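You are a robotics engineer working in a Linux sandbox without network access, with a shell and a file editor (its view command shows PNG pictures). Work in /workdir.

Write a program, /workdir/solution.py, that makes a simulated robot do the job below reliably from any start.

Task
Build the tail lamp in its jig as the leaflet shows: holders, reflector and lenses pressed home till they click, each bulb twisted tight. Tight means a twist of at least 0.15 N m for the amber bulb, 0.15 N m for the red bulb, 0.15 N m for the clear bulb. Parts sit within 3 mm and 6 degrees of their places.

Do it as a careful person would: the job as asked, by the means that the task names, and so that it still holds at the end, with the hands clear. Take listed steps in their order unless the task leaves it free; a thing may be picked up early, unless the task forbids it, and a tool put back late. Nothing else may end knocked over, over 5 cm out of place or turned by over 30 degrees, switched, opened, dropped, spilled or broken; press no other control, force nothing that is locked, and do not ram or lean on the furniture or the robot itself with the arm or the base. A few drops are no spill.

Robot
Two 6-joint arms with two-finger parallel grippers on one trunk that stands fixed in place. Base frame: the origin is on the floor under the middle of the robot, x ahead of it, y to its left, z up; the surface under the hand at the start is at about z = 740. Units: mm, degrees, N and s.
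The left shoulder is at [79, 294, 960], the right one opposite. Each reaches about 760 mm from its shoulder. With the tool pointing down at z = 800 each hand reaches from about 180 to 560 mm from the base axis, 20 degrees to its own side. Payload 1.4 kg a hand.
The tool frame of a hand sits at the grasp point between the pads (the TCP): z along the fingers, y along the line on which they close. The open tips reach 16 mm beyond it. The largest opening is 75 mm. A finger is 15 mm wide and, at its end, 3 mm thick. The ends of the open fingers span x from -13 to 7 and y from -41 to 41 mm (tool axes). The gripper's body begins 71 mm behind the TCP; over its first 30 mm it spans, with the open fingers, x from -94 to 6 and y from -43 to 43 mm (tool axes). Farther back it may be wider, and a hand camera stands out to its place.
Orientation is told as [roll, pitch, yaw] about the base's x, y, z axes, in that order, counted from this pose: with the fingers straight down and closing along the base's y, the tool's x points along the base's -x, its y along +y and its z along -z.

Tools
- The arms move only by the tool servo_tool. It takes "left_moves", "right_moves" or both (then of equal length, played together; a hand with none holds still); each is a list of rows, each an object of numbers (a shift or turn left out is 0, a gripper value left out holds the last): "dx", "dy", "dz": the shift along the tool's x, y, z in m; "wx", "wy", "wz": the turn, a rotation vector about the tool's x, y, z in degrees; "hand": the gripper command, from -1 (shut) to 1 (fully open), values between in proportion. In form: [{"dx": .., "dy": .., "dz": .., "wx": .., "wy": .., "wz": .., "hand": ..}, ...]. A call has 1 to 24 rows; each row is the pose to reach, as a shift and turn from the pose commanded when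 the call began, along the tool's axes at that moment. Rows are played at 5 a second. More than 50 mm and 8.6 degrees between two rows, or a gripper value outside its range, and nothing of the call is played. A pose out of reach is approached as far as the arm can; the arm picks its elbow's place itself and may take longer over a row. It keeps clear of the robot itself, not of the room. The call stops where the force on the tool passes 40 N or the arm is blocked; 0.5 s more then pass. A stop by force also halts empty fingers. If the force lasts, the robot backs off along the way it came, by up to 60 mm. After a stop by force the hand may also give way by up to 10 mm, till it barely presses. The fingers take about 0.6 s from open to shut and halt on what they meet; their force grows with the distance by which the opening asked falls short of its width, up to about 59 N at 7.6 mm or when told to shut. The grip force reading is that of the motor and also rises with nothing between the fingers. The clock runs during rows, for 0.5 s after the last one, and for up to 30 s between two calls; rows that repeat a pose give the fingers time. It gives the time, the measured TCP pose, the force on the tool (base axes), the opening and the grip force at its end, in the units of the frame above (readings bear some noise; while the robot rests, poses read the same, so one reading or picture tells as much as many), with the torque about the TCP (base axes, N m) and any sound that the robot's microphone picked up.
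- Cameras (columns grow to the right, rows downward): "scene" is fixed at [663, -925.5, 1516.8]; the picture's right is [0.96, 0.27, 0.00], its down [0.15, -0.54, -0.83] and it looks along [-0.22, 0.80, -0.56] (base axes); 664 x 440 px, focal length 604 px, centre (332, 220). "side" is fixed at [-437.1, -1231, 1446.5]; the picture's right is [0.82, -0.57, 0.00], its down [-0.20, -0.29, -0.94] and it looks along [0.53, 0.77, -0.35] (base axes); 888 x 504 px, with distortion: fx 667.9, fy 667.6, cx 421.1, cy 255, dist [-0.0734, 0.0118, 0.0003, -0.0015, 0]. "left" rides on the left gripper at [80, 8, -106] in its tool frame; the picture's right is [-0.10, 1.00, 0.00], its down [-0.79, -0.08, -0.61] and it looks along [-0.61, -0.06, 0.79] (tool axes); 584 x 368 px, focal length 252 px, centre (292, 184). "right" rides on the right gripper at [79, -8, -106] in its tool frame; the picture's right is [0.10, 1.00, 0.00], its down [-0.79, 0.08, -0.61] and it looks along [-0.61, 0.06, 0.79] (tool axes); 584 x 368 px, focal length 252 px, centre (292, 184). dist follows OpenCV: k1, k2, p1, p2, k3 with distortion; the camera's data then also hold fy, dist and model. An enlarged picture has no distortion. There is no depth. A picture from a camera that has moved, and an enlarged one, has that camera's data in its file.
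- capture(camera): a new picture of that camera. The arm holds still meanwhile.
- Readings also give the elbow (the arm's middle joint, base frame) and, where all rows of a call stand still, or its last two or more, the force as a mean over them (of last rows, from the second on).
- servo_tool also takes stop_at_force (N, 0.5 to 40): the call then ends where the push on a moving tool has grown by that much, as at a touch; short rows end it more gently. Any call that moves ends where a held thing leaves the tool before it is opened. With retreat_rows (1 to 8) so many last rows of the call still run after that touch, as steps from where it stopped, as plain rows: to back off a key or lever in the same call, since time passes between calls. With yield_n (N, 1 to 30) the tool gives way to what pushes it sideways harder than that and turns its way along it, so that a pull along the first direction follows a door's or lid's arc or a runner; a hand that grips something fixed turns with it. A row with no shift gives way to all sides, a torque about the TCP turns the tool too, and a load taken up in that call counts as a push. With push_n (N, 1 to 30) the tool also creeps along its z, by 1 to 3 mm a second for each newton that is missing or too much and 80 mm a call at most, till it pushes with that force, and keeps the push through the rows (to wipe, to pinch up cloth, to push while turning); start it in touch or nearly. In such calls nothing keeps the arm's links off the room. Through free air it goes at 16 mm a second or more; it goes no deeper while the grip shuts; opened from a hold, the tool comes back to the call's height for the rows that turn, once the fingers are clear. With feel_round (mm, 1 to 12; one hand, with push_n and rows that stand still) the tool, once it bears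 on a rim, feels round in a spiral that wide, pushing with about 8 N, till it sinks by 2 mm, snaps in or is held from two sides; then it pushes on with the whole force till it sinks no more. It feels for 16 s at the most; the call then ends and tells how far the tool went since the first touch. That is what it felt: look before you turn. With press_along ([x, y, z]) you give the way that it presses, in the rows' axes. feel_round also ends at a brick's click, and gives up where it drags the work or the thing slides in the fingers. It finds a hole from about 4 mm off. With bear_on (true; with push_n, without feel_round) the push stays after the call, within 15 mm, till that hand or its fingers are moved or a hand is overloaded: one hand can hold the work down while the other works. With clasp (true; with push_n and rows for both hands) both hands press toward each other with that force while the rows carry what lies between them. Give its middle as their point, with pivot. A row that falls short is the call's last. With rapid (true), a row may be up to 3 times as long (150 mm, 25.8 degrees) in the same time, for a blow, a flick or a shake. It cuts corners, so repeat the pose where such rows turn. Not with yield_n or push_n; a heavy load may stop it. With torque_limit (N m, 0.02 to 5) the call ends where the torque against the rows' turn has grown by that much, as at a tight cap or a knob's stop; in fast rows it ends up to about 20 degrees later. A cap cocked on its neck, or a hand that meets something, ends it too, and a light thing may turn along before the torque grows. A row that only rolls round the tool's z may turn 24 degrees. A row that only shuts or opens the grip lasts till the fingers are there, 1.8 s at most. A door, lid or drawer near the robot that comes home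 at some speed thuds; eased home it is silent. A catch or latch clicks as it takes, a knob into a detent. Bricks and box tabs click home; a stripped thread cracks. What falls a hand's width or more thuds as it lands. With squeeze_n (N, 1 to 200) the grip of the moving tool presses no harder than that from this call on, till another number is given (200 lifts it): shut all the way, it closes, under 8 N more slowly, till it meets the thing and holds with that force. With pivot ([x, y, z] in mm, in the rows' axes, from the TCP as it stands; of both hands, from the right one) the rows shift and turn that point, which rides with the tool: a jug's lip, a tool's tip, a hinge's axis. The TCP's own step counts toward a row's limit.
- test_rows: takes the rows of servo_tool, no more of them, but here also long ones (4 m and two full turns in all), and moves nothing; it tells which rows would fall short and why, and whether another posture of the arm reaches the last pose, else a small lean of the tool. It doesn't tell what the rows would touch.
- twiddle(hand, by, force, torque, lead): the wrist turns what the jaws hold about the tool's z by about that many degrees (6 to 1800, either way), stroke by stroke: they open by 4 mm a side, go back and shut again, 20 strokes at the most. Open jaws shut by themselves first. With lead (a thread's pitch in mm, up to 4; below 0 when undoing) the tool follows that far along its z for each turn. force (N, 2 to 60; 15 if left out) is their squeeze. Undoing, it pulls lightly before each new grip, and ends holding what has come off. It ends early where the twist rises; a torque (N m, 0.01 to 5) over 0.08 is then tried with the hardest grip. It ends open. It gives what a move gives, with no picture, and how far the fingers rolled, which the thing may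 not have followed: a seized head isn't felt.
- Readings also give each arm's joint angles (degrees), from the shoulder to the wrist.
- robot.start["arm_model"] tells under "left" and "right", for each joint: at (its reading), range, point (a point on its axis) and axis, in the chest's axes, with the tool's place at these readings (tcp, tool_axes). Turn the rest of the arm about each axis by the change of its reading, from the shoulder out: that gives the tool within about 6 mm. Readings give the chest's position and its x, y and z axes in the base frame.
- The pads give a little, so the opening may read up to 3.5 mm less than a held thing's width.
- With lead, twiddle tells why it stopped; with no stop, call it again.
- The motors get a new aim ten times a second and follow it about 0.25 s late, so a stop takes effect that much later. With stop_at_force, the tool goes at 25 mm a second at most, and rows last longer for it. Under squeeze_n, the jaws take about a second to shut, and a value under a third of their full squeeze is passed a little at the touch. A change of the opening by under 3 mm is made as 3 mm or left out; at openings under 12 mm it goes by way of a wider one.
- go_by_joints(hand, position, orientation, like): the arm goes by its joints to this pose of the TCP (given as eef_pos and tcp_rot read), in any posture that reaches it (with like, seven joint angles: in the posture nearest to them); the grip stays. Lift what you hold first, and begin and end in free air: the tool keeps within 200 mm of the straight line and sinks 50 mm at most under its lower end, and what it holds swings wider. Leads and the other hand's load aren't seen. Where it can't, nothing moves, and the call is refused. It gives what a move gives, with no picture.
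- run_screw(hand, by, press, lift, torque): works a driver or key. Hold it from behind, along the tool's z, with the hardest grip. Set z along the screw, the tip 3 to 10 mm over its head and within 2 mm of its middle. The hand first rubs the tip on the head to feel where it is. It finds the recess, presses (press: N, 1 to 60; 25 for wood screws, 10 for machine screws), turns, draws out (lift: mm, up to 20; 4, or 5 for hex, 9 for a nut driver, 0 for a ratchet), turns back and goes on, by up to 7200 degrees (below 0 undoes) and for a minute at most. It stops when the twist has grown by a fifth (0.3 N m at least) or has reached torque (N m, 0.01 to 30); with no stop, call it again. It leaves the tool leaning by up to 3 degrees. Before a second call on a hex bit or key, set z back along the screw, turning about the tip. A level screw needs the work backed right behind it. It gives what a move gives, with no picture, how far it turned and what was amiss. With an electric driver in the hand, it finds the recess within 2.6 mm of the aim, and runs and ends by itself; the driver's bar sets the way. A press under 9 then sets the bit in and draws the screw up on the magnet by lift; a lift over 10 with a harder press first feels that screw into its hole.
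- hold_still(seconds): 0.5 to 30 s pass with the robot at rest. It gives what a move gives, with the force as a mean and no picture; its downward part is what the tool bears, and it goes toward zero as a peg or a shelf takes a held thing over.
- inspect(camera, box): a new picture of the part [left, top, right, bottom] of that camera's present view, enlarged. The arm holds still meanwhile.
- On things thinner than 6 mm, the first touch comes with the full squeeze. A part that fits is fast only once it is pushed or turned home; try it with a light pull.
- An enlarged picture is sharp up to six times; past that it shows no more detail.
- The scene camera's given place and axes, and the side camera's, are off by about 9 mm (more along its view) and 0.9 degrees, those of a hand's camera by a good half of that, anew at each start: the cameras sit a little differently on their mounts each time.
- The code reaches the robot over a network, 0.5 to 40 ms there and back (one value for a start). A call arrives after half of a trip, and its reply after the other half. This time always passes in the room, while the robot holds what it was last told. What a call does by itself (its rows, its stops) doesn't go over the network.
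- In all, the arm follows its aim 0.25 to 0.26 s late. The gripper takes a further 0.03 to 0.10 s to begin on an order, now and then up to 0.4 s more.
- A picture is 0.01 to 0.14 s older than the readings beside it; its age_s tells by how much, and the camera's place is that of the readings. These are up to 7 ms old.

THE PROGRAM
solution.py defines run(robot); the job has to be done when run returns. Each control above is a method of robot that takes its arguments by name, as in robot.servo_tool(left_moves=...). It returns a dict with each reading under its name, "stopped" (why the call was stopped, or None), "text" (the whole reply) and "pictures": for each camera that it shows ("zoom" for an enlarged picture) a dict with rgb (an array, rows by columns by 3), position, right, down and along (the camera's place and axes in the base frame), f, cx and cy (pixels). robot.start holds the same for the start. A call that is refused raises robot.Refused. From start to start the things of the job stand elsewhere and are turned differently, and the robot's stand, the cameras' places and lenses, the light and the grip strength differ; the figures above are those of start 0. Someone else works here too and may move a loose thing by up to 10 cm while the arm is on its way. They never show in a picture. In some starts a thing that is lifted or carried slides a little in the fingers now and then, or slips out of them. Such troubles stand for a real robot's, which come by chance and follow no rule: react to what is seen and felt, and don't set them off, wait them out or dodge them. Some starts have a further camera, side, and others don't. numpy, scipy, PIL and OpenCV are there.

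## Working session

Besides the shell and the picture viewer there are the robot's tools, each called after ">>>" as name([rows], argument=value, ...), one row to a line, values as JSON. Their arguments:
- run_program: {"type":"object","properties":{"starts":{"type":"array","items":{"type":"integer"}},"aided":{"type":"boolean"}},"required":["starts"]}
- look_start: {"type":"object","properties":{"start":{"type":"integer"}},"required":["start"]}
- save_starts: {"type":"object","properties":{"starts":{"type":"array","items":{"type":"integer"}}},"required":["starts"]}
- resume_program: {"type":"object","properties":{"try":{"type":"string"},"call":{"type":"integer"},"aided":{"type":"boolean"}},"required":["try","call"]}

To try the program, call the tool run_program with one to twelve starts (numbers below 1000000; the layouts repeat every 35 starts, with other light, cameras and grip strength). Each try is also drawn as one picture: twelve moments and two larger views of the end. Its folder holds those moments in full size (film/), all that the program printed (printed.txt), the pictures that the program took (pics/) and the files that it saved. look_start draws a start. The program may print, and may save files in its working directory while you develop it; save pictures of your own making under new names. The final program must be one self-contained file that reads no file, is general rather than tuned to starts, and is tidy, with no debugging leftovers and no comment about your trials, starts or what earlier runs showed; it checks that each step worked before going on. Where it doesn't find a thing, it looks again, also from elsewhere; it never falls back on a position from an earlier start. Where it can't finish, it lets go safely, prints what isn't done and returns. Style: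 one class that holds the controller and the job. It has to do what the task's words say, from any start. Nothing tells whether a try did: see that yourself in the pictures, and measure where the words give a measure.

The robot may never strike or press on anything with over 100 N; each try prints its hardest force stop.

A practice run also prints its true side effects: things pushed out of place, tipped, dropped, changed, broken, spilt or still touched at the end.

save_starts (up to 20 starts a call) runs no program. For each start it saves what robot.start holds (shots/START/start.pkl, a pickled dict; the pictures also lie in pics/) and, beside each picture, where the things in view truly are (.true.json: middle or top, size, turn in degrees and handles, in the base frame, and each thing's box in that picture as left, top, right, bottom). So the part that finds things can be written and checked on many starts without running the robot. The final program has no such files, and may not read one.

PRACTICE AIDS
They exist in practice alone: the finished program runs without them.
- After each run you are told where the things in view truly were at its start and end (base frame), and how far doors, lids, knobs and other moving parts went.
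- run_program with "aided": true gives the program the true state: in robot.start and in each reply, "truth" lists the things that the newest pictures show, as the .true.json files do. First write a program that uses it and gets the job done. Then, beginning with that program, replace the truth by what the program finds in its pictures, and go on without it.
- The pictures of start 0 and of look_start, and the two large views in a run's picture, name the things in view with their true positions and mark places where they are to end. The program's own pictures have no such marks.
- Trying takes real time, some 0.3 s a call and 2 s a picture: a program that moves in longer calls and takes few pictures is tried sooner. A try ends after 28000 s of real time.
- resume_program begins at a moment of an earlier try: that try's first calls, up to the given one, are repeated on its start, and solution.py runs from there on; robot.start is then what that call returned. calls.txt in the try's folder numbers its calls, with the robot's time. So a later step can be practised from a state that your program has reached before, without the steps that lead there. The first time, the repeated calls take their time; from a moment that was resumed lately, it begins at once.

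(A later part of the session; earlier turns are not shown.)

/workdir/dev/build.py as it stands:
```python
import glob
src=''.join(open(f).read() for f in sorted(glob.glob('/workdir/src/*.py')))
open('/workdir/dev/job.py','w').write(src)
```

```bash
cd /workdir; cp dev/cand_075.py solution.py; for r in 082 083; do echo == $r; grep -vE "^  #|wayup|refit (jig|housing)|sight_seated|check_housing|lower" runs/$r*/log.txt | cut -c1-135 | head -24; done
```

```text
== 082
= left_standing amber bulb -> False #359 t474
 accept amber bulb False q0.19 at[703.1 129.5 750.6] tilt81 err[11.1 -0.5 -0.4] ttilt81 #373
 accept amber bulb True q0.45 at[713.1 135.5 746.8] tilt82 err[21.1  5.5 -4.2] ttilt81 #387
= search amber bulb -> True #387 t498
 plan amber bulb left lean30 cost60.0 final=False skew-26 to[416.7  86.5 756.4]
 accept amber bulb True q0.52 at[695.5 129.8 750.7] tilt80 err[ 3.5 -0.2 -0.3] ttilt81 #392
= locate amber bulb -> True #392 t507
 plan amber bulb left lean-126 cost44.6 final=False skew0 to[371.5 131.5 757.1]
 refit amber bulb q0.56 found0.94 col0.59 n162 d[-1.7 -1.2  0.9] rot[-0.3 -0.9  0.1] #395 true[692.0, 130.0, 751.0] tilt81 mine[693.8 1
= pick amber bulb -> True #400 t518
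 refit amber bulb q0.42 found0.98 col0.42 n99 d[-1.1 -1.3 -1.8] rot[ 1.6 -0.3  0.3] #403 true[370.0, 129.0, 807.0] tilt81 mine[368.8 12
= set_down amber bulb -> None #408 t530
 plan amber bulb left lean-54 cost4.1 final=True skew0 to[545.  190.1 808.8]
 accept amber bulb True q0.81 at[368.7 130.8 746.3] tilt81 err[-2.3  1.8 -4.7] ttilt81 #411
= locate amber bulb -> True #411 t534
 plan amber bulb left lean-54 cost4.1 final=True skew0 to[545.  190.1 808.8]
 refit amber bulb q0.66 found0.86 col0.77 n168 d[-0.6 -0.1  1.2] rot[-0.6  0.1  0. ] #414 true[371.0, 129.0, 751.0] tilt81 mine[368.1 1
= pick amber bulb -> True #418 t544
 refit amber bulb q0.54 found0.93 col0.58 n131 d[-1.1  0.4  0.2] rot[ 0.8 -0.1 -0.6] #422 true[549.0, 185.0, 834.0] tilt0 mine[550.1 18
 lineup amber bulb est[-0.1 -1.8 38.2] tilt1 err[ 1.2 -1.8 -1. ] ttilt0 #422
 refit amber bulb q0.52 found0.92 col0.57 n133 d[-1.8  1.2  0. ] rot[ 0.8 -0.4 -0.5] #425 true[550.0, 186.0, 815.0] tilt1 mine[550.7 18
 lineup amber bulb est[ 0.5 -0.2 18.9] tilt0 err[ 0.8 -1.2 -1.4] ttilt1 #425
= insert amber bulb -> True #429 t559
= overhead amber bulb -> ('left', -12, 150, np.float64(2.7)) #429 t559
== 083
= left_standing red lens -> False #623 t838
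 plan red lens left lean-54 cost31.8 final=False skew0 to[327.  -83.4 796.4]
 accept red lens False q0.30 at[606.3 423.1 771.8] tilt93 err[-0.7  2.1  3.8] ttilt90 #627
 accept red lens True q0.99 at[609.7 423.5 764.9] tilt90 err[ 2.7  2.5 -3.1] ttilt90 #628
 plan red lens left lean-54 cost31.8 final=False skew0 to[327.  -83.4 796.4]
 accept red lens False q0.30 at[604.8 423.5 772.1] tilt90 err[-2.2  2.5  4.1] ttilt90 #632
 accept red lens True q0.98 at[608.9 424.  766.3] tilt90 err[ 1.9  3.  -1.7] ttilt90 #633
 plan red lens left lean-54 cost31.8 final=False skew0 to[327.  -83.4 796.4]
 accept red lens True q0.90 at[608.4 423.9 765.6] tilt91 err[ 1.4  2.9 -2.4] ttilt90 #636
= locate red lens -> True #636 t852
 plan red lens left lean-54 cost31.8 final=False skew0 to[327.  -83.4 796.4]
 refit red lens q0.98 found1.00 col0.98 n162 d[0.5 2.  1.2] rot[-0.2  0.3  1. ] #639 true[607.0, 421.0, 768.0] tilt90 mine[608.9 425.9 
= pick red lens -> True #643 t863
 refit red lens q0.98 found1.00 col0.98 n128 d[5.6 2.7 8. ] rot[ -0.2   1.  -14.1] #647 true[354.0, -69.0, 833.0] tilt90 mine[354.  -67
= set_down red lens -> None #647 t873
 plan red lens left lean-54 cost22.6 final=False skew0 to[327.  -83.4 796.4]
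 refit red lens q0.98 found1.00 col0.98 n128 d[5.6 2.6 8.1] rot[ -0.2   1.  -14.1] #650 true[354.0, -69.0, 835.0] tilt90 mine[354.6 -67
= set_down red lens -> None #650 t877
 plan red lens left lean-54 cost22.6 final=False skew0 to[327.  -83.4 796.4]
 refit red lens q0.98 found1.00 col0.98 n128 d[5.6 2.7 8. ] rot[ -0.2   1.  -14.1] #653 true[353.0, -69.0, 835.0] tilt90 mine[353.5 -66
= set_down red lens -> None #657 t887
 plan red lens right lean-48 cost17.7 final=True skew0 to[499.2  65.8 807.5]
 accept red lens False q0.30 at[369.3 -66.5 773.9] tilt90 err[-2.7 -4.5  5.9] ttilt90 #664
 accept red lens True q0.91 at[368.4 -67.4 770.1] tilt4 err[-3.6 -5.4  2.1] ttilt90 #665
```

```bash
cd /workdir; ls; ls dev; wc -l src/*.py solution.py; cat dev/final.sh; cat dev/sm.sh; cat dev/droptest.py | tail -80
```

```text
dev
pics
runs
shots
solution.py
src
src_bak1
src_bak10
src_bak11
src_bak12
src_bak2
src_bak3
src_bak4
src_bak5
src_bak6
src_bak7
src_bak8
src_bak9
start0
__pycache__
abscal.py
abscal2.py
build.py
bulbz.py
calres.py
cand_075.py
casev.py
colstat.py
dbg16.py
dbg16b.py
devtools.py
droptest.py
ed.py
elbow.py
evalclose.py
evalfind.py
evalline.py
evalplan.py
evalrings.py
evalwedge.py
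fallback_041.py
fallback_049.py
fallback_070.py
final.sh
fingercal.py
fr.py
fr2.py
fr3.py
fr4.py
full.py
geo.py
harness.py
jigcal.py
jigs.pkl
job.py
kfit.py
kin.py
leafchk.py
lensset.py
list.py
log.txt
misses.py
mont.py
oblique.py
partcal.py
pc.py
plan16.py
plan16b.py
presses.py
pulltest.py
reach16.py
reach16b.py
recal.py
res.py
res.sh
rings2.py
shapefit.py
showcase.py
sm.sh
steps.py
truej.py
   514 src/10_geometry.py
   142 src/15_things.py
   199 src/20_arms.py
   254 src/30_sight.py
   112 src/40_room.py
   124 src/45_plan.py
   165 src/50_survey.py
   198 src/60_handling.py
   260 src/70_seating.py
   159 src/80_job.py
  2119 solution.py
  4246 total
#!/bin/bash
cd /workdir; python3 dev/build.py; { cat dev/job.py; printf '\n\ndef run(robot):\n    TailLampJob(robot).run()\n'; } > solution.py
#!/bin/bash
# trouble summary of runs
for d in /workdir/runs/$1*; do echo "== $(basename $d) $(tail -n1 $d/printed.txt | cut -c1-80)"; python3 - $d <<'PY'
import sys,re
L=open(sys.argv[1]+'/log.txt').read().splitlines(); n=0; out=[]
for l in L:
    if l.startswith(' lineup'): n+=1
    if l.startswith('= insert'):
        if n>2: out.append(f"{l[2:].split(' ->')[0]} x{n}")
        n=0
    m=re.search(r'cost([\d.]+)',l)
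    if l.startswith('= ') and re.search('-> False',l) and 'left_standing' not in l or 'SLID' in l or 'lineup None' in l or 'sight_seated' in l and 'None' in l: out.append(re.sub(r' t\d+$','',l.strip('= ')).replace(' -> False','!').replace(' -> None','!'))
    elif l.startswith(' plan') and float(m[1])>25: out.append(' '.join(l.split()[:6]))
    elif "pop" in l: out.append("POP "+l.split()[0])
    elif l.startswith("= feel_in") or l.startswith("= push_home"): out.append(l[2:].split(" t")[0].replace(" ->",""))
    elif l.startswith(' DROP'): out.append('DROP '+l.split(' at')[0][6:]+' '+l.split()[-1])
    elif 'LOST' in l: pass
    elif 'thud' in l: out.append('THUD '+l.split()[0])
    elif re.search('passed 40|blocked|left the tool|slip|DROP',l): out.append('STOP '+l.split()[0])
    elif 'Traceback' in l or 'Error' in l: out.append(l[:100])
o=[]
for x in out:
    if not o or o[-1]!=x: o.append(x)
print('; '.join(o[:28]),'...' if len(o)>28 else '')
PY
done
import sys
sys.path.insert(0,'/workdir/dev')
from harness import *
class T(Dev):
    """Some parts are let fall at a random point of their first carry."""
    carrying=False
    def travel(s,hand,goal,opening=None,rest=1):
        t=s.held[hand]; s.carrying=bool(t) and not hasattr(t,'diced') and t.errand is None
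        if s.carrying:
            t.diced=True; s.carrying=np.random.rand()<(.9 if t.kind=='lens' else .15)
        try: return super().travel(hand,goal,opening,rest)
        finally: s.carrying=False
    opens=None
    def rows(s,hand,poses,opening=None):
        r=super().rows(hand,poses,opening)
        if s.opens is not None:
            for row in r[max(len(r)-3,0):]: row['hand']=s.opens
        return r
    def play(s,hand,path,*a,**k):
        if s.carrying and s.held[hand] and len(path)>1:
            s.carrying=False; n=np.random.randint(2,min(len(path),20)+1); t=s.held[hand]
            s.opens=2*min(t.width+8,75)/75-1; super().play(hand,path[:n],None,0); s.opens=None
            say(f' DROP {t.name} at {s.tool(hand)[:3,3]} {n}/{len(path)} #{s.ncall}')
            super().play(hand,[],0,6)
            return 'left'
        return super().play(hand,path,*a,**k)
def run(robot):
    np.random.seed(int(abs(robot.start['left_eef_pos'][0]*10+robot.start['right_wrist_force'][0]*1000)))
    T(robot).run()
```

```bash
cd /workdir; cat src/15_things.py src/20_arms.py
```

```text
# ---------------------------------------------------------------- colours and things

# Ranges of log(red / green), log(blue / green) and log(brightness), all against the bench top.
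COLOURS = {
    "brown": ((.12, .55), (-.4, .15), (-2.2, -.45)),
    "black": ((-.2, .1), (-.05, .5), (-4, -.7)),
    "wood": ((.1, .4), (-.6, -.12), (-1, .4)),
    "white": ((-.15, .05), (.07, .4), (-.6, 1)),
    "pale": ((-.15, .1), (-.15, .3), (-.5, 1)),
    "green": ((-2, -.25), (-1.2, .1), (-2.5, .5)),
    "blue": ((-2, -.15), (.35, 2), (-2.5, .5)),
    "yellow": ((0, .3), (-4, -.62), (-2, .6)),
    "amber": ((.33, .8), (-4, -.62), (-2, .6)),
    "red": ((.58, 3), (-.25, .6), (-2.5, .5)),
    "clear": ((-.2, .04), (.06, .3), (-.65, 1)),
    "metal": ((-.2, .1), (.03, .3), (-1, 1)),
    "amber glass": ((.09, .65), (-1.6, -.085), (-1.3, .6)),
    "red glass": ((.1, 1.6), (-.09, .2), (-1.6, .5)),
    "clear glass": ((-.2, .02), (.03, .3), (-.7, 1)),
}


# How the parts go in, in the leaflet's order: the heights over its seat at which a part clears its neighbours,
# clears the rim and catches, its play to the sides, the gap that the jaws have room to open by, the most that
# it is pressed with, and by how many degrees it may lie askew between the open jaws.
FITS = {"housing": Record(hover=40, entry=11, catch=0, play=3.6, gap=JAW_GAP, press=0, skew=0),
        "holder": Record(hover=40, entry=12, catch=6, play=3.2, gap=2.6, press=27, skew=24),
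        "bulb": Record(hover=40, entry=12, catch=0, play=2.4, gap=JAW_GAP, press=0, skew=26),
        "reflector": Record(hover=34, entry=4, catch=1, play=2, gap=3, press=33, skew=24),
        "lens": Record(hover=72, entry=6, catch=1, play=2, gap=3, press=33, skew=14)}


def alike(one, other):
    """Whether two colours can be taken for each other."""
    return all(a[0] < b[1] - .05 and b[0] < a[1] - .05 for a, b in zip(COLOURS[one], COLOURS[other]))


def make_thing(kind, colour, shape, symmetry, tilts=(0,), falls=()):
    """symmetry tells in how many turns about its z it looks the same; 0 stands for round.

    It rests at one of the tilts, or after a fall at one of the falls."""
    corners = np.vstack([body.corners for body in shape.solids])
    middle = (corners.min(0) + corners.max(0)) / 2
    rests = []
    for tilt in tilts + falls:
        T = turn(1, tilt) @ shift(*-middle)
        rests.append(shift(z=-apply(T, corners)[:, 2].min()) @ T)
    return Record(kind=kind, colour=colour, shape=shape, symmetry=symmetry, rests=rests[:len(tilts)], all_rests=rests,
                  corners=corners, middle=middle, radius=norm(corners - middle, axis=1).max(),
                  T=None, errand=None, home=False, snapped=False, aside=False, tries=0, moves=0, missed=0, doubts=0)


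def make_grasps(thing, hold, width, leans, floor=-np.inf, cost=0., seats=True):
    """The ways to grip a thing.  Each has the tool's poses in the thing's axes for all turns that don't show.

    The hold's origin comes between the pads, which close along its y.  Coming from above, the fingers
    stay higher on the thing than floor.  A grasp is worse for seating where the hand's camera sees a
    bulb's base hidden behind its globe."""
    turns = turn(2, np.linspace(0, 360, thing.symmetry or 24, endpoint=False))
    point, grasps = hold[:3, 3] * (1 if thing.symmetry == 1 else (0, 0, 1)), []
    for lean in leans:
        G = hold @ turn(1, lean) @ pose(axes=DOWN) @ shift(*-PAD)
        if abs(lean) < 75:
            G = shift(z=max(floor - apply(G, hand_points(width)[:36])[:, 2].min(), 0)) @ G
        grasps.append(Record(poses=turns @ G, point=point, width=width, lean=lean,
                             cost=cost + (thing.kind in ("reflector", "lens")) * (lean / 30) ** 2 * seats,
                             seating=4 * (thing.kind == "bulb" and lean > 12) if seats else 999))
    return grasps


def list_things():
    things = {"jig": make_thing("jig", "brown", jig_shape(), 1),
              "leaflet": make_thing("leaflet", "white", leaflet_shape(), 1),
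              "board": make_thing("board", "wood", board_shape(), 1),
              "housing": make_thing("housing", "black", housing_shape(), 1)}
    for colour in LAMP_COLOURS:
        things[colour + " lens"] = make_thing("lens", colour + " glass", lens_shape(colour), 4, falls=(90, 180))
    for colour in HOLDER_COLOURS:
        things[colour + " holder"] = make_thing("holder", colour, holder_shape(colour), 0, (0, 101.6, 73.1, 88), (180,))
    things["reflector"] = make_thing("reflector", "red", reflector_shape(), 2, falls=(90, 180))
    for colour in LAMP_COLOURS:
        things[colour + " bulb"] = make_thing("bulb", colour, bulb_shape(colour), 0, (81,))
    # The holds that can't seat a part serve to bring it nearer (by a socket's walls, by the ends, by the upper
    # edge) or to turn it right way up after a fall.
    overturning = (-180, -132, -120, -90, 90, 120, 132)
    holds = {"housing": [(shift(x, 0, 10) @ turn(2, spin), 57.6, range(-36, 37, 12), 2.5, abs(x) / 30)
                         for x in (0, -30, 30) for spin in (0, 180)]
                        + [(shift(x, 0, 20) @ turn(2, spin), 47.5, (-54, -48, -36), DECK - .5, 6, False)
                           for x in SOCKET_X[1:] for spin in (90, -90)],
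             "holder": [(shift(z=25), 25.6, range(-72, 73, 6), 19),
                        (shift(z=25), 29.5, range(-114, -77, 6), 19, 0, False),
                        (shift(z=17), 31, [*range(-150, -119, 6), *range(78, 127, 6)], 19, 0, False)]
                       + [(shift(z=15) @ turn(0, s), HOLDER_TOP, [0], -np.inf, 5, False) for s in (90, -90)],
             "bulb": [(shift(z=GLOBE_Z), 2 * GLOBE_R, range(-132, 133, 6))]
                     + [(shift(z=23.5) @ turn(0, s) @ shift(z=3), 47, [0], -np.inf, 5, False) for s in (90, -90)],
             "reflector": [(shift(z=10), 45.6, range(-48, 49, 12), 5.3),
                           (shift(z=10) @ turn(2, 90), 30, range(-48, 49, 12), 5.3, .3),
                           (shift(z=5), 45.6, overturning, -np.inf, 1, False)],
             "lens": [(shift(z=38), 56, range(-48, 49, 12)), (shift(-12, 0, 46), 56, (-60, -54, -48), 0, 3, False),
                      (shift(-19, 0, 49), 56, [-64], 0, 6, False), (shift(z=26), 56, overturning, -np.inf, 1, False)]
                     + [(shift(z=28) @ turn(0, s) @ shift(-21, 0, 21), 56.5, (-64, -54, -42), -np.inf, 6, False)
                        for s in (90, -90)]}
    for name, thing in things.items():
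        thing.name = name
        thing.grasps = [grasp for hold in holds.get(thing.kind, ()) for grasp in make_grasps(thing, *hold)]
    return things


def askew(thing, point, degrees):
    """A thing's pose when it is turned on the spot about one of its points."""
    spot = shift(*apply(thing.T, point))
    return spot @ turn(2, degrees) @ inv(spot) @ thing.T


def middle_of(thing):
    return apply(thing.T, thing.middle)


def painted(view, thing, T):
    """For each of a thing's colours, the pixels that would show it."""
    labels, names, eye = np.zeros(view.size[::-1], np.uint8), [None], apply(inv(T), view.T[:3, 3])
    patches = [p for p in thing.shape.patches if p.colour and (hasattr(p, "planes") or eye[2] > p.corners[0, 2])]
    to_camera = inv(view.T) @ T
    for patch in sorted(patches, key=lambda p: round(p.corners.mean(0) @ T[2, :3], 2)):
        if patch.colour not in names:
            names.append(patch.colour)
        fill(labels, project(view, apply(to_camera, patch.corners)), names.index(patch.colour))
    return {name: labels == k for k, name in enumerate(names) if name}


def covered(view, T, points):
    """The pixels behind the hull of those points that lie before the camera."""
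    area, X = np.zeros(view.size[::-1], np.uint8), apply(inv(view.T) @ T, points)
    if (X[:, 2] > 20).any():
        fill(area, project(view, X[X[:, 2] > 20]))
    return area > 0


def grown(mask, by):
    return cv2.dilate(mask.astype(np.uint8), np.ones((2 * by + 1, 2 * by + 1), np.uint8)) > 0


class TailLampJob:
    """The controller of both arms and the job."""

    def __init__(self, robot):
        self.robot, self.reading = robot, robot.start
        self.chest = np.array(robot.start["chest position"], float)
        self.shoulder = {h: self.chest + np.r_[robot.start["arm_model"][h]["point"][0][:2], 0] for h in SIDE}
        self.joint_offset = {h: np.zeros(6) for h in SIDE}
        self.arm_offset = {h: np.zeros(3) for h in SIDE}
        self.mount = {h: camera_mount(h) for h in SIDE}
        self.wanted = {h: self.read_pose(h) for h in SIDE}
        self.commanded = dict(self.wanted)
        self.sense = {h: np.zeros(6) for h in SIDE}
        self.tint = {h: np.ones(3) for h in SIDE}
        self.held = {h: None for h in SIDE}
        self.rounds = {h: 0 for h in SIDE}
        self.clicks, self.popped = 0, False
        self.taken, self.failed = [], []
        self.sightings, self.solved = [], np.zeros(30)
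        self.things = list_things()
        self.jig, self.housing = self.things["jig"], self.things["housing"]

    # ------------------------------------------------------------ kinematics

    def links(self, hand, q):
        """arm_links for the true arm at the motors' angles q."""
        return arm_links(hand, self.shoulder[hand] + self.arm_offset[hand], q + self.joint_offset[hand])

    def joints_for(self, hand, T):
        """The motors' angles that put the tool truly at the poses T."""
        return arm_joints(hand, self.shoulder[hand] + self.arm_offset[hand], T) - self.joint_offset[hand]

    def bulk(self, hand, T, points):
        """Points of the hand and points round the wrist at the true tool poses T."""
        _, _, end, wrist = self.links(hand, self.joints_for(hand, T))
        centre = T[..., :3, 3] - T[..., :3, :3] @ WRIST_TO_TCP
        balls = np.stack([end, centre, centre - 50 * wrist[..., 0], centre + 55 * wrist[..., 0]], -2)
        balls = balls[..., None, :] + 42 * np.vstack([np.eye(3), -np.eye(3)])
        return np.concatenate([apply(T, points), balls.reshape(T.shape[:-2] + (24, 3))], -2)

    def margin(self, hand, T):
        """About how many degrees the arm keeps from its joints' ends and its trunk at the true tool poses T."""
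        q = self.joints_for(hand, T)
        inside = np.minimum(q - JOINT_LOW, JOINT_HIGH - q).min(-1)
        stretch = q[..., 2] + self.joint_offset[hand][2] - JOINT_LOW[2] + 4
        x, y, z = np.moveaxis(self.bulk(hand, T, HAND_CORNERS) - self.chest, -1, 0)
        slab = np.maximum(x - SLAB_FRONT, z - SLAB_TOP).min(-1)
        posts = np.minimum(np.maximum(x - 145, np.abs(y) - 15),
                           np.maximum(np.hypot(x - 60, np.abs(y) - 300) - 73, z - 84))
        return np.minimum.reduce([inside, stretch, slab - 5, posts.min(-1) / 2.5 + 2])

    def read_pose(self, hand):
        axes = Rotation.from_euler("xyz", self.reading[hand + "_tcp_rot"], degrees=True).as_matrix()
        return pose(self.reading[hand + "_eef_pos"], axes @ DOWN)

    def true_pose(self, hand, T):
        return self.links(hand, arm_joints(hand, self.shoulder[hand], T))[0]

    def motor_pose(self, hand, T):
        return arm_links(hand, self.shoulder[hand], self.joints_for(hand, T))[0]

    def tool(self, hand):
        """Where the tool truly is."""
        return self.true_pose(hand, self.read_pose(hand))

    def aim(self, hand):
        """Where the tool is truly meant to be."""
        return self.true_pose(hand, self.wanted[hand])

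    def width(self, hand):
        return self.reading[hand + "_width"]

    def force(self, hand):
        return np.array(self.reading[hand + "_wrist_force"])

    def height(self, hand):
        """How high the tool is; the arm bends under a load, which the motors don't tell."""
        return self.tool(hand)[2, 3] + FLEX * self.force(hand)[2]

    # ------------------------------------------------------------ moving

    def call(self, name, **arguments):
        """Calls the robot, keeps its readings and counts the catches that took, less those that let go."""
        reply = getattr(self.robot, name)(**arguments)
        if "clock" in reply:
            self.reading = reply
        heard = " ".join(line for line in reply["text"].splitlines() if line.startswith("heard"))
        self.clicks += heard.count("snap") + heard.count("click") - heard.count("pop")
        self.popped |= "pop" in heard
        return reply

    def play(self, hand, path, opening=None, rest=0, stride=40., load=0, **options):
        """Moves through the true tool poses of a path.  Gives the reason if it was stopped.

        Each joint is commanded ahead by the angle that its friction holds it back, and by the angle
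        that it gives when the pads bear straight down with the load."""
        shoulder, wanted = self.shoulder[hand], self.wanted[hand]
        poses = subdivide(wanted, [self.motor_pose(hand, T) for T in path], stride, 7.2)
        ahead, q, slowed = [], arm_joints(hand, shoulder, wanted), paced(hand, shoulder, wanted, poses)
        rest += 4 * (len(slowed) > len(poses))
        for T in slowed:
            q, before = arm_joints(hand, shoulder, T), q
            self.sense[hand] = np.clip(self.sense[hand] + (q - before) / .04, -1, 1)
            heights = (arm_links(hand, shoulder, q + np.eye(7, 6) / 100)[0] @ np.r_[PAD, 1])[:, 2]
            torques = load * np.degrees(heights[6] - heights[:6]) / 10
            ahead.append(arm_links(hand, shoulder, q + friction(q) * self.sense[hand] + torques / STIFFNESS)[0])
        ahead = subdivide(self.commanded[hand], ahead, 49, 8.5)
        ahead += (ahead or [self.commanded[hand]])[-1:] * rest
        self.wanted[hand], stopped = (poses or [wanted])[-1], None
        for first in range(0, len(ahead), 24):
            rows = self.rows(hand, ahead[first:first + 24], opening)
            reply = self.call("servo_tool", **{hand + "_moves": rows}, **options)
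            self.commanded[hand] = ahead[first:first + 24][-1]
            stopped = reply["stopped"] or ("out of reach" if "out of reach" in reply["text"] else None)
            if stopped:
                break
        if stopped:
            self.take_stock(hand, slack=True)
        return stopped

    def rows(self, hand, poses, opening=None):
        steps = between(self.commanded[hand], np.array(poses)) * (.001, .001, .001, 1, 1, 1)
        for before, spin in zip(steps[:, 3:], steps[1:, 3:]):
            if norm(spin - before) > 180:
                spin -= 360 * unit(spin)
        grip = {} if opening is None else {"hand": float(np.clip(2 * opening / FULL_OPEN - 1, -1, 1))}
        return [dict(zip(("dx", "dy", "dz", "wx", "wy", "wz"), d), **grip) for d in steps.tolist()]

    def in_reach(self, hand, path):
        """Asks the robot whether it can follow a path of true tool poses."""
        poses = self.motor_pose(hand, np.array(path)[::-(len(path) // 25 + 1)][::-1])
        return "fall short" not in self.call("test_rows", **{hand + "_moves": self.rows(hand, poses)})["text"]

    def take_stock(self, hand, slack=False):
        """Goes on from where the arm has come to rest, in free air or after a stop."""
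        self.wanted[hand] = self.read_pose(hand)
        self.sense[hand] = self.sense[hand] * (not slack)
        q = arm_joints(hand, self.shoulder[hand], self.wanted[hand])
        self.commanded[hand] = arm_links(hand, self.shoulder[hand], q + friction(q) * self.sense[hand])[0]

    def joint_path(self, hand, start, goal):
        a, b = self.joints_for(hand, start), self.joints_for(hand, goal)
        d = between(start, goal)
        n = int(max(np.abs(b - a).max() / 7, norm(d[3:]) / 7, norm(d[:3]) / 34)) + 1
        return self.links(hand, a + (b - a) * np.arange(1, n + 1)[:, None] / n)[0]

    # ------------------------------------------------------------ pictures

    def picture(self, hand, points=None, pad=1.15):
        """A picture from a hand's camera, enlarged to the given points if there are any."""
        self.take_stock(hand)
        shown = self.robot.start["pictures"][hand]
        size = np.array(shown["rgb"].shape[1::-1])
        box = None
        if points is not None:
            whole = Record(f=shown["f"], centre=np.array([shown["cx"], shown["cy"]]))
            u = np.clip(project(whole, apply(inv(self.tool(hand) @ self.mount[hand]), points)), 0, size)
            half = size / 2 * max((np.ptp(u, axis=0) / size).max() * pad, .2)
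            if half[0] < .45 * size[0]:
                middle = np.clip((u.min(0) + u.max(0)) / 2, half, size - half)
                box = [int(v) for v in np.r_[middle - half, middle + half].round()]
        if box:
            shot = self.call("inspect", camera=hand, box=box)["pictures"]["zoom"]
        else:
            shot = self.call("capture", camera=hand)["pictures"][hand]
        return self.make_view(hand, shot, self.width(hand))

    def make_view(self, hand, shot, width):
        axes = Rotation.from_matrix(np.array([shot["right"], shot["down"], shot["along"]]).T).as_matrix()
        rgb = np.asarray(shot["rgb"])
        view = Record(hand=hand, rgb=rgb, f=shot["f"], centre=np.array([shot["cx"], shot["cy"]]) - .5,
                      size=np.array(rgb.shape[1::-1]), width=width, colours={}, found=0,
                      smooth=cv2.GaussianBlur(rgb.astype(np.float32), (0, 0), .6 + shot["f"] / 2000),
                      joints=arm_joints(hand, self.shoulder[hand],
                                        pose(shot["position"], axes) @ inv(camera_mount(hand))))
        self.place_view(view)
        return view

    def place_view(self, view):
        """Sets a view's camera pose and the mask of the hand itself from the present calibration."""
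        view.T = self.links(view.hand, view.joints)[0] @ self.mount[view.hand]
        mask, to_camera = np.zeros(view.size[::-1], np.uint8), inv(self.mount[view.hand])
        sections = ((16.5, -5, 3.2), (1, -19, 6.2), (-11, -30, 8.5), (-45, -70, 23.5), (-66, -90, 25))
        for s in (-1, 1):
            for pair in zip(sections, sections[1:]):
                corners = [(x, s * (view.width / 2 + y), z) for z, back, thick in pair
                           for x, y in ((back, 0), (6.5, 0), (6.5, thick))]
                fill(mask, project(view, apply(to_camera, corners)))
        fill(mask, project(view, apply(to_camera, np.vstack([rect(50, 63, z, -43) for z in (-62, -100)]))))
        grow = 2 * int(1.5 + view.f / 250) + 1
        view.mask = cv2.dilate(mask, np.ones((grow, grow), np.uint8)) > 0

    def viewpoint(self, hand, point, distance, yaw, pitch, roll=0, raised=16):
        """The tool pose that puts a point so many degrees above the middle of the picture."""
        axes = about(2, yaw) @ about(1, pitch) @ about(0, roll) @ DOWN
        sight = self.mount[hand] @ turn(0, raised) @ (0, 0, distance, 1)
        return pose(point - axes @ sight[:3], axes)
```

```bash
cd /workdir; cat src/60_handling.py src/80_job.py
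```

```text
    # ------------------------------------------------------------ handling

    def steer(self, hand, goal, within, opening=None):
        """Moves the tool to a pose near by, and again if it rests too far from it.  Tells whether the way was free."""
        before, stops = self.force(hand), 0
        for _ in range(4):
            stopped = self.play(hand, [goal], opening, 1, 14, stop_at_force=12)
            miss, stops = between(self.tool(hand), goal), stops + bool(stopped)
            if stops > 1 or norm(self.force(hand)) > norm(before) + 8:
                return False
            if norm(miss[:3]) < within and norm(miss[3:]) < within:
                break
            self.take_stock(hand, bool(stopped))
        return True

    def lower(self, hand, goal, force=10):
        """Goes straight down to a pose, or till something is met twice.  Gives the height that is left."""
        heights = []
        while len(heights) < 4 and self.play(hand, [goal], None, 1, 5, stop_at_force=force):
            heights.append(self.height(hand))
            if len(heights) > 1 and heights[-2] - heights[-1] < 2.5:
                break
        return self.height(hand) - goal[2, 3]

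    def rise(self, hand, by, opening=None, stride=25):
        return self.play(hand, [shift(z=by) @ self.aim(hand)], opening, 0, stride)

    def jaws(self, hand, opening, squeeze=200):
        self.play(hand, [], opening, 1, squeeze_n=squeeze)

    def take(self, thing, move):
        """Comes down on a thing from right over it and grips it, a lens lightly.  Tells whether the hand holds it."""
        hand, grasp = move.hand, thing.T @ inv(move.grip)
        opening = min(move.grasp.width + 2 * JAW_GAP + abs(move.skew), FULL_OPEN)
        free = self.steer(hand, shift(z=30) @ grasp, 2.5, opening) and self.lower(hand, grasp) < 5
        if free:
            if norm(between(self.tool(hand), grasp)[:3]) > 2.5 and self.force(hand)[2] < 5:
                self.take_stock(hand)
                self.steer(hand, grasp, 2.5)
            self.jaws(hand, 0, LIGHT_SQUEEZE if thing.kind == "lens" else SQUEEZE)
        if not free or not -6 < self.width(hand) - move.grasp.width < 3:
            self.jaws(hand, opening)
            self.rise(hand, HOVER)
            self.failed.append(grasp)
            return False
        grip = inv(self.tool(hand)) @ thing.T
        thing.grip = thing.anchor = shift(y=-apply(grip, move.grasp.point)[1]) @ grip
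        thing.width, thing.grasp, thing.balked, self.held[hand] = self.width(hand), move.grasp, 0, thing
        return True

    def pick(self, thing, move):
        """Picks up a thing that has just been located, if it is still there.

        Where that is in doubt, it is next looked at from another side, and its outline counts for more."""
        hand, expected, point = move.hand, thing.T, thing.grasps[0].point
        if not self.travel(hand, shift(z=HOVER) @ askew(thing, point, move.skew) @ inv(move.grip), FULL_OPEN, 2):
            return False
        view = self.picture(hand, self.surroundings(thing, 22))
        fit = self.refit(view, thing, expected, self.spread(thing, expected, 2.5, 1.5, 2 if thing.leans else .7, 2))
        if (not fit or fit.quality < .5 * min(thing.quality, .7) and fit.found < max(.85 - thing.doubts / 10, .55)
                or self.apart(thing, fit.T, expected)[0] > (8 if fit.quality < .6 else 15)):
            self.failed += [self.aim(hand)] * (thing.doubts > 0)
            thing.doubts += 1
            return False
        thing.T, thing.doubts = self.untwisted(thing, fit.T, expected), 0
        thing.T = askew(thing, point, move.skew)
        if not self.take(thing, move):
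            return False
        self.rise(hand, HOVER)
        return self.still_holds(hand)

    @staticmethod
    def untwisted(thing, T, like):
        """The pose T with such turns about its z as don't show, so as to be most like another."""
        D = inv(T) @ like
        spin = np.degrees(np.arctan2(D[1, 0] - D[0, 1], D[0, 0] + D[1, 1]))
        return T @ turn(2, round(spin * thing.symmetry / 360) * 360 / thing.symmetry if thing.symmetry else spin)

    def refit(self, view, thing, T, cov, starts=3):
        """Fits a thing that is expected at T with a covariance, by the edges that nothing hides."""
        points, eye, held = apply(T, thing.shape.edges[:, :3]), view.T[:3, 3], self.held[view.hand]
        others = [(t, t.T) for t in self.known(thing, *getattr(thing, "members", ()))
                  if t.kind not in ("jig", "board", "leaflet")
                  and norm(middle_of(t) - apply(T, thing.middle)) < t.radius + thing.radius + 50]
        if held and held is not thing:
            others.append((held, view.T @ inv(self.mount[view.hand]) @ held.grip))
        shows, covers = np.ones(len(points), bool), view.mask.copy()
        for other, place in others:
            bears = other.kind == "housing" and other is not held
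            shows &= ~hidden(apply(inv(place), eye), apply(inv(place), points), other.shape.solids,
                             .4 if bears else -1.5)
            if not bears:
                covers |= covered(view, place, other.corners)
        shape = Record(edges=thing.shape.edges[shows], solids=thing.shape.solids)
        fits = list(filter(None, (fit_edges(view, shape, T, cov, 2 * sharpness(view), view.mask, start)
                                  for start in likely_poses(view, shape, T, cov, view.mask, starts))))
        for fit in fits:
            fit.colour = self.agreement(view, thing, fit.T, covers)[0]
            fit.quality = fit.colour * fit.found
        return max(fits, key=lambda fit: fit.merit + fit.colour, default=None)

    def still_holds(self, hand):
        """Whether the jaws, shut anew if their grip is slack, are round the thing; if not, notes where it was lost."""
        thing = self.held[hand]
        if thing and self.reading[hand + "_grip_force"] < 3:
            self.play(hand, [], 0, 3)
        if thing and self.width(hand) < thing.width - 8:
            thing.T, self.held[hand] = self.tool(hand) @ thing.grip, None
            thing.T[2, 3], thing.rests = BENCH_Z + 10, thing.all_rests
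            print(f"The {thing.name} slipped out of the {hand} hand.")
        return self.held[hand] is not None

    def fit_grip(self, view, grip, deviations, starts=1):
        """Fits the held thing near a grip, from which it may deviate about the pads' middle."""
        thing, tool = self.held[view.hand], view.T @ inv(self.mount[view.hand])
        J = carried(inv(grip) @ shift(*PAD))
        fit = self.refit(view, thing, tool @ grip, J @ np.diag(np.square(deviations)) @ J.T, starts)
        if not fit:
            return Record(grip=grip, found=0, score=0)
        fit.grip = inv(tool) @ self.untwisted(thing, fit.T, tool @ grip)
        swung = norm(between(thing.anchor, fit.grip)[3:])
        fit.score = max(fit.hits.sum() - .6 * (~fit.hits).sum(), 0) * (.5 + fit.colour) * (1 - swung / 150)
        return fit

    def check_grip(self, view):
        """Sees how the held thing sits between the fingers: about as it was gripped, or else slid down or swung.

        That it has moved so must show against a second background too."""
        hand, thing = view.hand, self.held[view.hand]
        free, swing = (5, .7) if thing.kind == "bulb" else (1.2, 2)
        little, much = (1.2, .6, 1.2, free / 3, swing, free / 3), (3, .6, 3, free, 5, free)
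        firm = self.fit_grip(view, thing.anchor, little, 3)
        thing.grip = firm.grip
        if firm.found > .85:
            return
        down = -self.tool(hand)[2, :3] * (1, 0, 1)
        changes = [(0, 0, 0, 0, y, 0) for y in range(-48, 49, 12)]
        changes += [(*down * slide, 0, y, 0) for slide in (7, 14, 21) for y in (-12, 0, 12)]
        changes += [(0, 0, 0, x, y, 0) for x in (-14, 14) for y in (-14, 0, 14) if thing.kind == "bulb"]
        loose = max((self.fit_grip(view, shift(*PAD) @ step(d) @ shift(*-PAD) @ thing.anchor, much) for d in changes),
                    key=lambda fit: fit.score)
        if loose.found > .65 and loose.score > 1.2 * firm.score:
            here = self.aim(hand)
            self.play(hand, [shift(z=30) @ here], None, 2)
            view = self.picture(hand, apply(self.tool(hand) @ loose.grip, thing.corners), 2.2)
            firm, loose = self.fit_grip(view, thing.anchor, little, 3), self.fit_grip(view, loose.grip, little, 2)
            if loose.found > .65 and loose.score > 1.12 * firm.score:
                thing.grip = thing.anchor = loose.grip
                thing.grasp = min(thing.grasps,
                                  key=lambda grasp: norm(between(grasp.poses, inv(thing.grip)), axis=1).min())
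            else:
                self.steer(hand, here, 3)

    def upright(self, hand, place):
        """The tool's pose, as near to the present one as may be, that brings the held thing to a place."""
        thing = self.held[hand]
        return self.untwisted(thing, place, self.aim(hand) @ thing.grip) @ inv(thing.grip)

    def let_go(self, hand, gap=JAW_GAP):
        """Opens the jaws by a gap a side and draws the hand off."""
        thing = self.held[hand]
        thing.T, self.held[hand] = self.tool(hand) @ thing.grip, None
        self.jaws(hand, min(thing.width + 2 * gap + 1, FULL_OPEN))
        self.rise(hand, HOVER - 15)

    def set_down(self, thing, move):
        """Puts the held thing on the bench; keeps it if it has swung too far or something seems to stand there."""
        hand, place = move.hand, move.release @ move.grip
        if not self.travel(hand, shift(z=HOVER) @ move.release, rest=2) or not self.still_holds(hand):
            return
        self.check_grip(self.picture(hand, apply(self.tool(hand) @ thing.grip, thing.corners), 1.6))
        goal = self.upright(hand, place)
        if angle_between(goal[:3, 2], move.release[:3, 2]) > 14 or self.margin(hand, goal) < -6:
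            if thing.balked < 2:
                thing.balked += 1
                return
            goal = shift(z=BENCH_Z - apply(move.release @ thing.grip, thing.corners)[:, 2].min()) @ move.release
        self.steer(hand, shift(z=14) @ goal, 4)
        if self.lower(hand, shift(z=-3) @ goal, 7) > 10 and not thing.balked:
            thing.balked += 1
            self.taken.append(np.r_[apply(place, thing.middle)[:2], BENCH_Z])
            self.rise(hand, HOVER)
        elif self.still_holds(hand):
            self.ease(hand)
            self.let_go(hand)
            thing.aside, thing.moves = False, thing.moves + 1

    def bear(self, hand, T, load):
        """Bears down with a load at the height that the tool has got to."""
        return self.play(hand, [shift(z=self.height(hand) - FLEX * load - T[2, 3]) @ T], None, 1, load=load)

    def ease(self, hand):
        """Takes the load off the hand, so that it stays where it is when the jaws open."""
        start = self.aim(hand)
        for load in (0, -3, -6):
            if self.force(hand)[2] > 4:
                self.bear(hand, start, load)

    # ------------------------------------------------------------ the job

    def fetch(self, thing):
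        """Gets a thing into a grasp that can seat it and gives that move.  A thing in the way only goes aside."""
        aside = thing.aside
        for _ in range(10):
            if not self.holder_of(thing):
                if aside and not thing.aside or thing.missed > 2:
                    break
                if not self.locate(thing):
                    thing.missed += 1
                    break
                thing.missed = 0
                move = self.plan(thing)
                if move.cost > HOPELESS and not self.draw_near(thing):
                    break
                if move.cost > HOPELESS or not self.pick(thing, move):
                    continue
            else:
                move = self.plan(thing)
            if move.final:
                return move
            self.set_down(thing, move)
        return None

    def draw_near(self, thing):
        """Brings a small thing that lies out of reach nearer: a lens is put over it and drawn back.

        Tells whether that was worth trying."""
        spot = np.r_[middle_of(thing)[:2], BENCH_Z + 7]
        out = min((spot - self.shoulder[hand] for hand in SIDE), key=norm)
        radial = np.degrees(np.arctan2(out[1], out[0]))
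        lenses = [t for t in self.loose() if t.kind == "lens" and t.T is not None]
        if thing.kind in ("housing", "lens") or norm(out[:2]) < FAR or not lenses:
            return False
        lens = min(lenses, key=lambda t: min(norm(middle_of(t) - self.shoulder[hand]) for hand in SIDE))
        lens.errand = shift(*spot) @ turn(2, radial) @ shift(x=-2)
        try:
            move = self.plan(lens).cost < AWKWARD and self.fetch(lens)
        finally:
            lens.errand = None
        if move and self.travel(move.hand, shift(z=HOVER - 10) @ move.release, rest=2):
            hand, relief = move.hand, self.relief(thing)
            self.jaws(hand, 0, SQUEEZE)
            self.steer(hand, shift(z=HOLDER_TOP + 8) @ move.release, 3)
            if self.lower(hand, move.release, 7) < 8:
                pulls = [np.linspace(0, -by, 5)[:, None] * about(2, radial + aside)[:, 0]
                         for by in (90, 60) for aside in (0, 20, -20, 40, -40)]
                pull = max(pulls,
                           key=lambda pull: min(self.path_room(hand, pose(pull) @ move.release, relief).min(), 2))
                self.play(hand, pose(pull) @ move.release, None, 1, 6, stop_at_force=15)
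                thing.T = shift(*pull[-1]) @ thing.T
            self.rise(hand, HOVER)
        self.lay_down()
        return bool(move)

    def on_jig(self, thing):
        corners = apply(inv(self.jig.T) @ thing.T, thing.corners)
        return (np.abs(corners[:, :2]) < self.jig.corners.max(0)[:2]).all(1).any()

    def clear_jig(self):
        """Moves aside what lies on the jig.  Tells whether it is then bare."""
        for _ in range(12):
            there = [t for t in self.loose() if t.T is not None and t.kind != "housing" and self.on_jig(t)]
            if not there:
                return True
            thing = max(there, key=lambda t: apply(t.T, t.corners)[:, 2].max())
            thing.aside = True
            self.fetch(thing)
        return False

    def install(self, thing):
        """Fetches, seats and fastens one part, and sees that it sits."""
        if not thing.snapped and not self.left_standing(thing):
            move = (thing is not self.housing or self.clear_jig()) and self.fetch(thing)
            if not move or not self.insert(thing, move):
                return False
        if thing is self.housing:
            return self.check_housing()
        straight = self.apart(thing, thing.T, self.seat(thing))[1] < 7
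        if thing.kind == "bulb":
            thing.home = (straight or self.reseat(thing)) and self.tighten(thing)
        else:
            if straight and not thing.snapped:
                self.push_home(thing)
            thing.home = thing.snapped or self.reseat(thing) and thing.snapped
        if thing.home:
            thing.T = None
            self.reshape_lamp()
            self.check_housing()
        return thing.home

    def reshape_lamp(self):
        """Makes the parts that are home a part of the housing's shape."""
        parts = [t for t in self.things.values() if t.home and t is not self.housing]
        places = [shift(z=-THREAD * (t.kind == "bulb")) @ self.place_in_housing(t) for t in parts]
        self.housing.shape = join(housing_shape(), *(moved(t.shape, T) for t, T in zip(parts, places)))

    def secure(self):
        """After a catch was heard to let go, presses all parts home again but the holders under lenses."""
        self.popped = False
        for thing in [t for t in self.things.values() if t.snapped and t.home]:
            over = [t for t in self.things.values() if t.home and t is not thing and t is not self.housing
                    and norm(between(self.seat(t), self.seat(thing))[:2]) < 1]
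            if thing.kind == "holder" and len(over) > 1 or self.push_home(thing) or self.push_home(thing):
                continue
            if thing.kind != "holder" or not over:
                thing.T, thing.home, thing.snapped = self.seat(thing), False, False
                self.reshape_lamp()

    def lay_down(self, at_all_costs=False):
        """Puts what is still held on the bench, if it can be laid down properly or has to go."""
        for hand in SIDE:
            for _ in range(4):
                thing = self.held[hand]
                if thing:
                    thing.aside = True
                    move = self.plan(thing)
                    if move.cost < AWKWARD or at_all_costs:
                        self.set_down(thing, move)
                    thing.aside = False

    def attempt(self, action, *arguments):
        """Runs a step.  One that the robot refuses, or that can't be worked out from the pictures, has failed."""
        try:
            return action(*arguments)
        except (self.robot.Refused, ValueError, IndexError) as trouble:
            print(f"{action.__name__} failed: {trouble}")
            for hand in SIDE:
                self.take_stock(hand, slack=True)
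            return False

    def build(self, parts):
        """Installs the parts in their order; a part that fails is tried anew a few times."""
        while not all(thing.home for thing in parts):
            thing = next(thing for thing in parts if not thing.home)
            thing.tries, thing.moves = thing.tries + 1, 0
            if thing.tries > 7:
                return
            if not self.attempt(self.install, thing):
                self.attempt(self.lay_down)
                if self.housing.home:
                    self.attempt(self.check_housing)
                if thing.tries > 1:
                    thing.rests = thing.all_rests
            for _ in range(3):
                if self.popped:
                    self.attempt(self.secure)

    def run(self):
        parts = sorted((t for t in self.things.values() if t.kind in FITS), key=lambda t: list(FITS).index(t.kind))
        if self.attempt(self.survey) or self.attempt(self.survey):
            self.build(parts)
        self.attempt(self.lay_down, True)
        for hand in SIDE:
            self.attempt(self.travel, hand, self.parking(hand))
        undone = [thing.name for thing in parts if not thing.home]
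        print("Not done: " + ", ".join(undone) if undone else "The tail lamp is built.")
```

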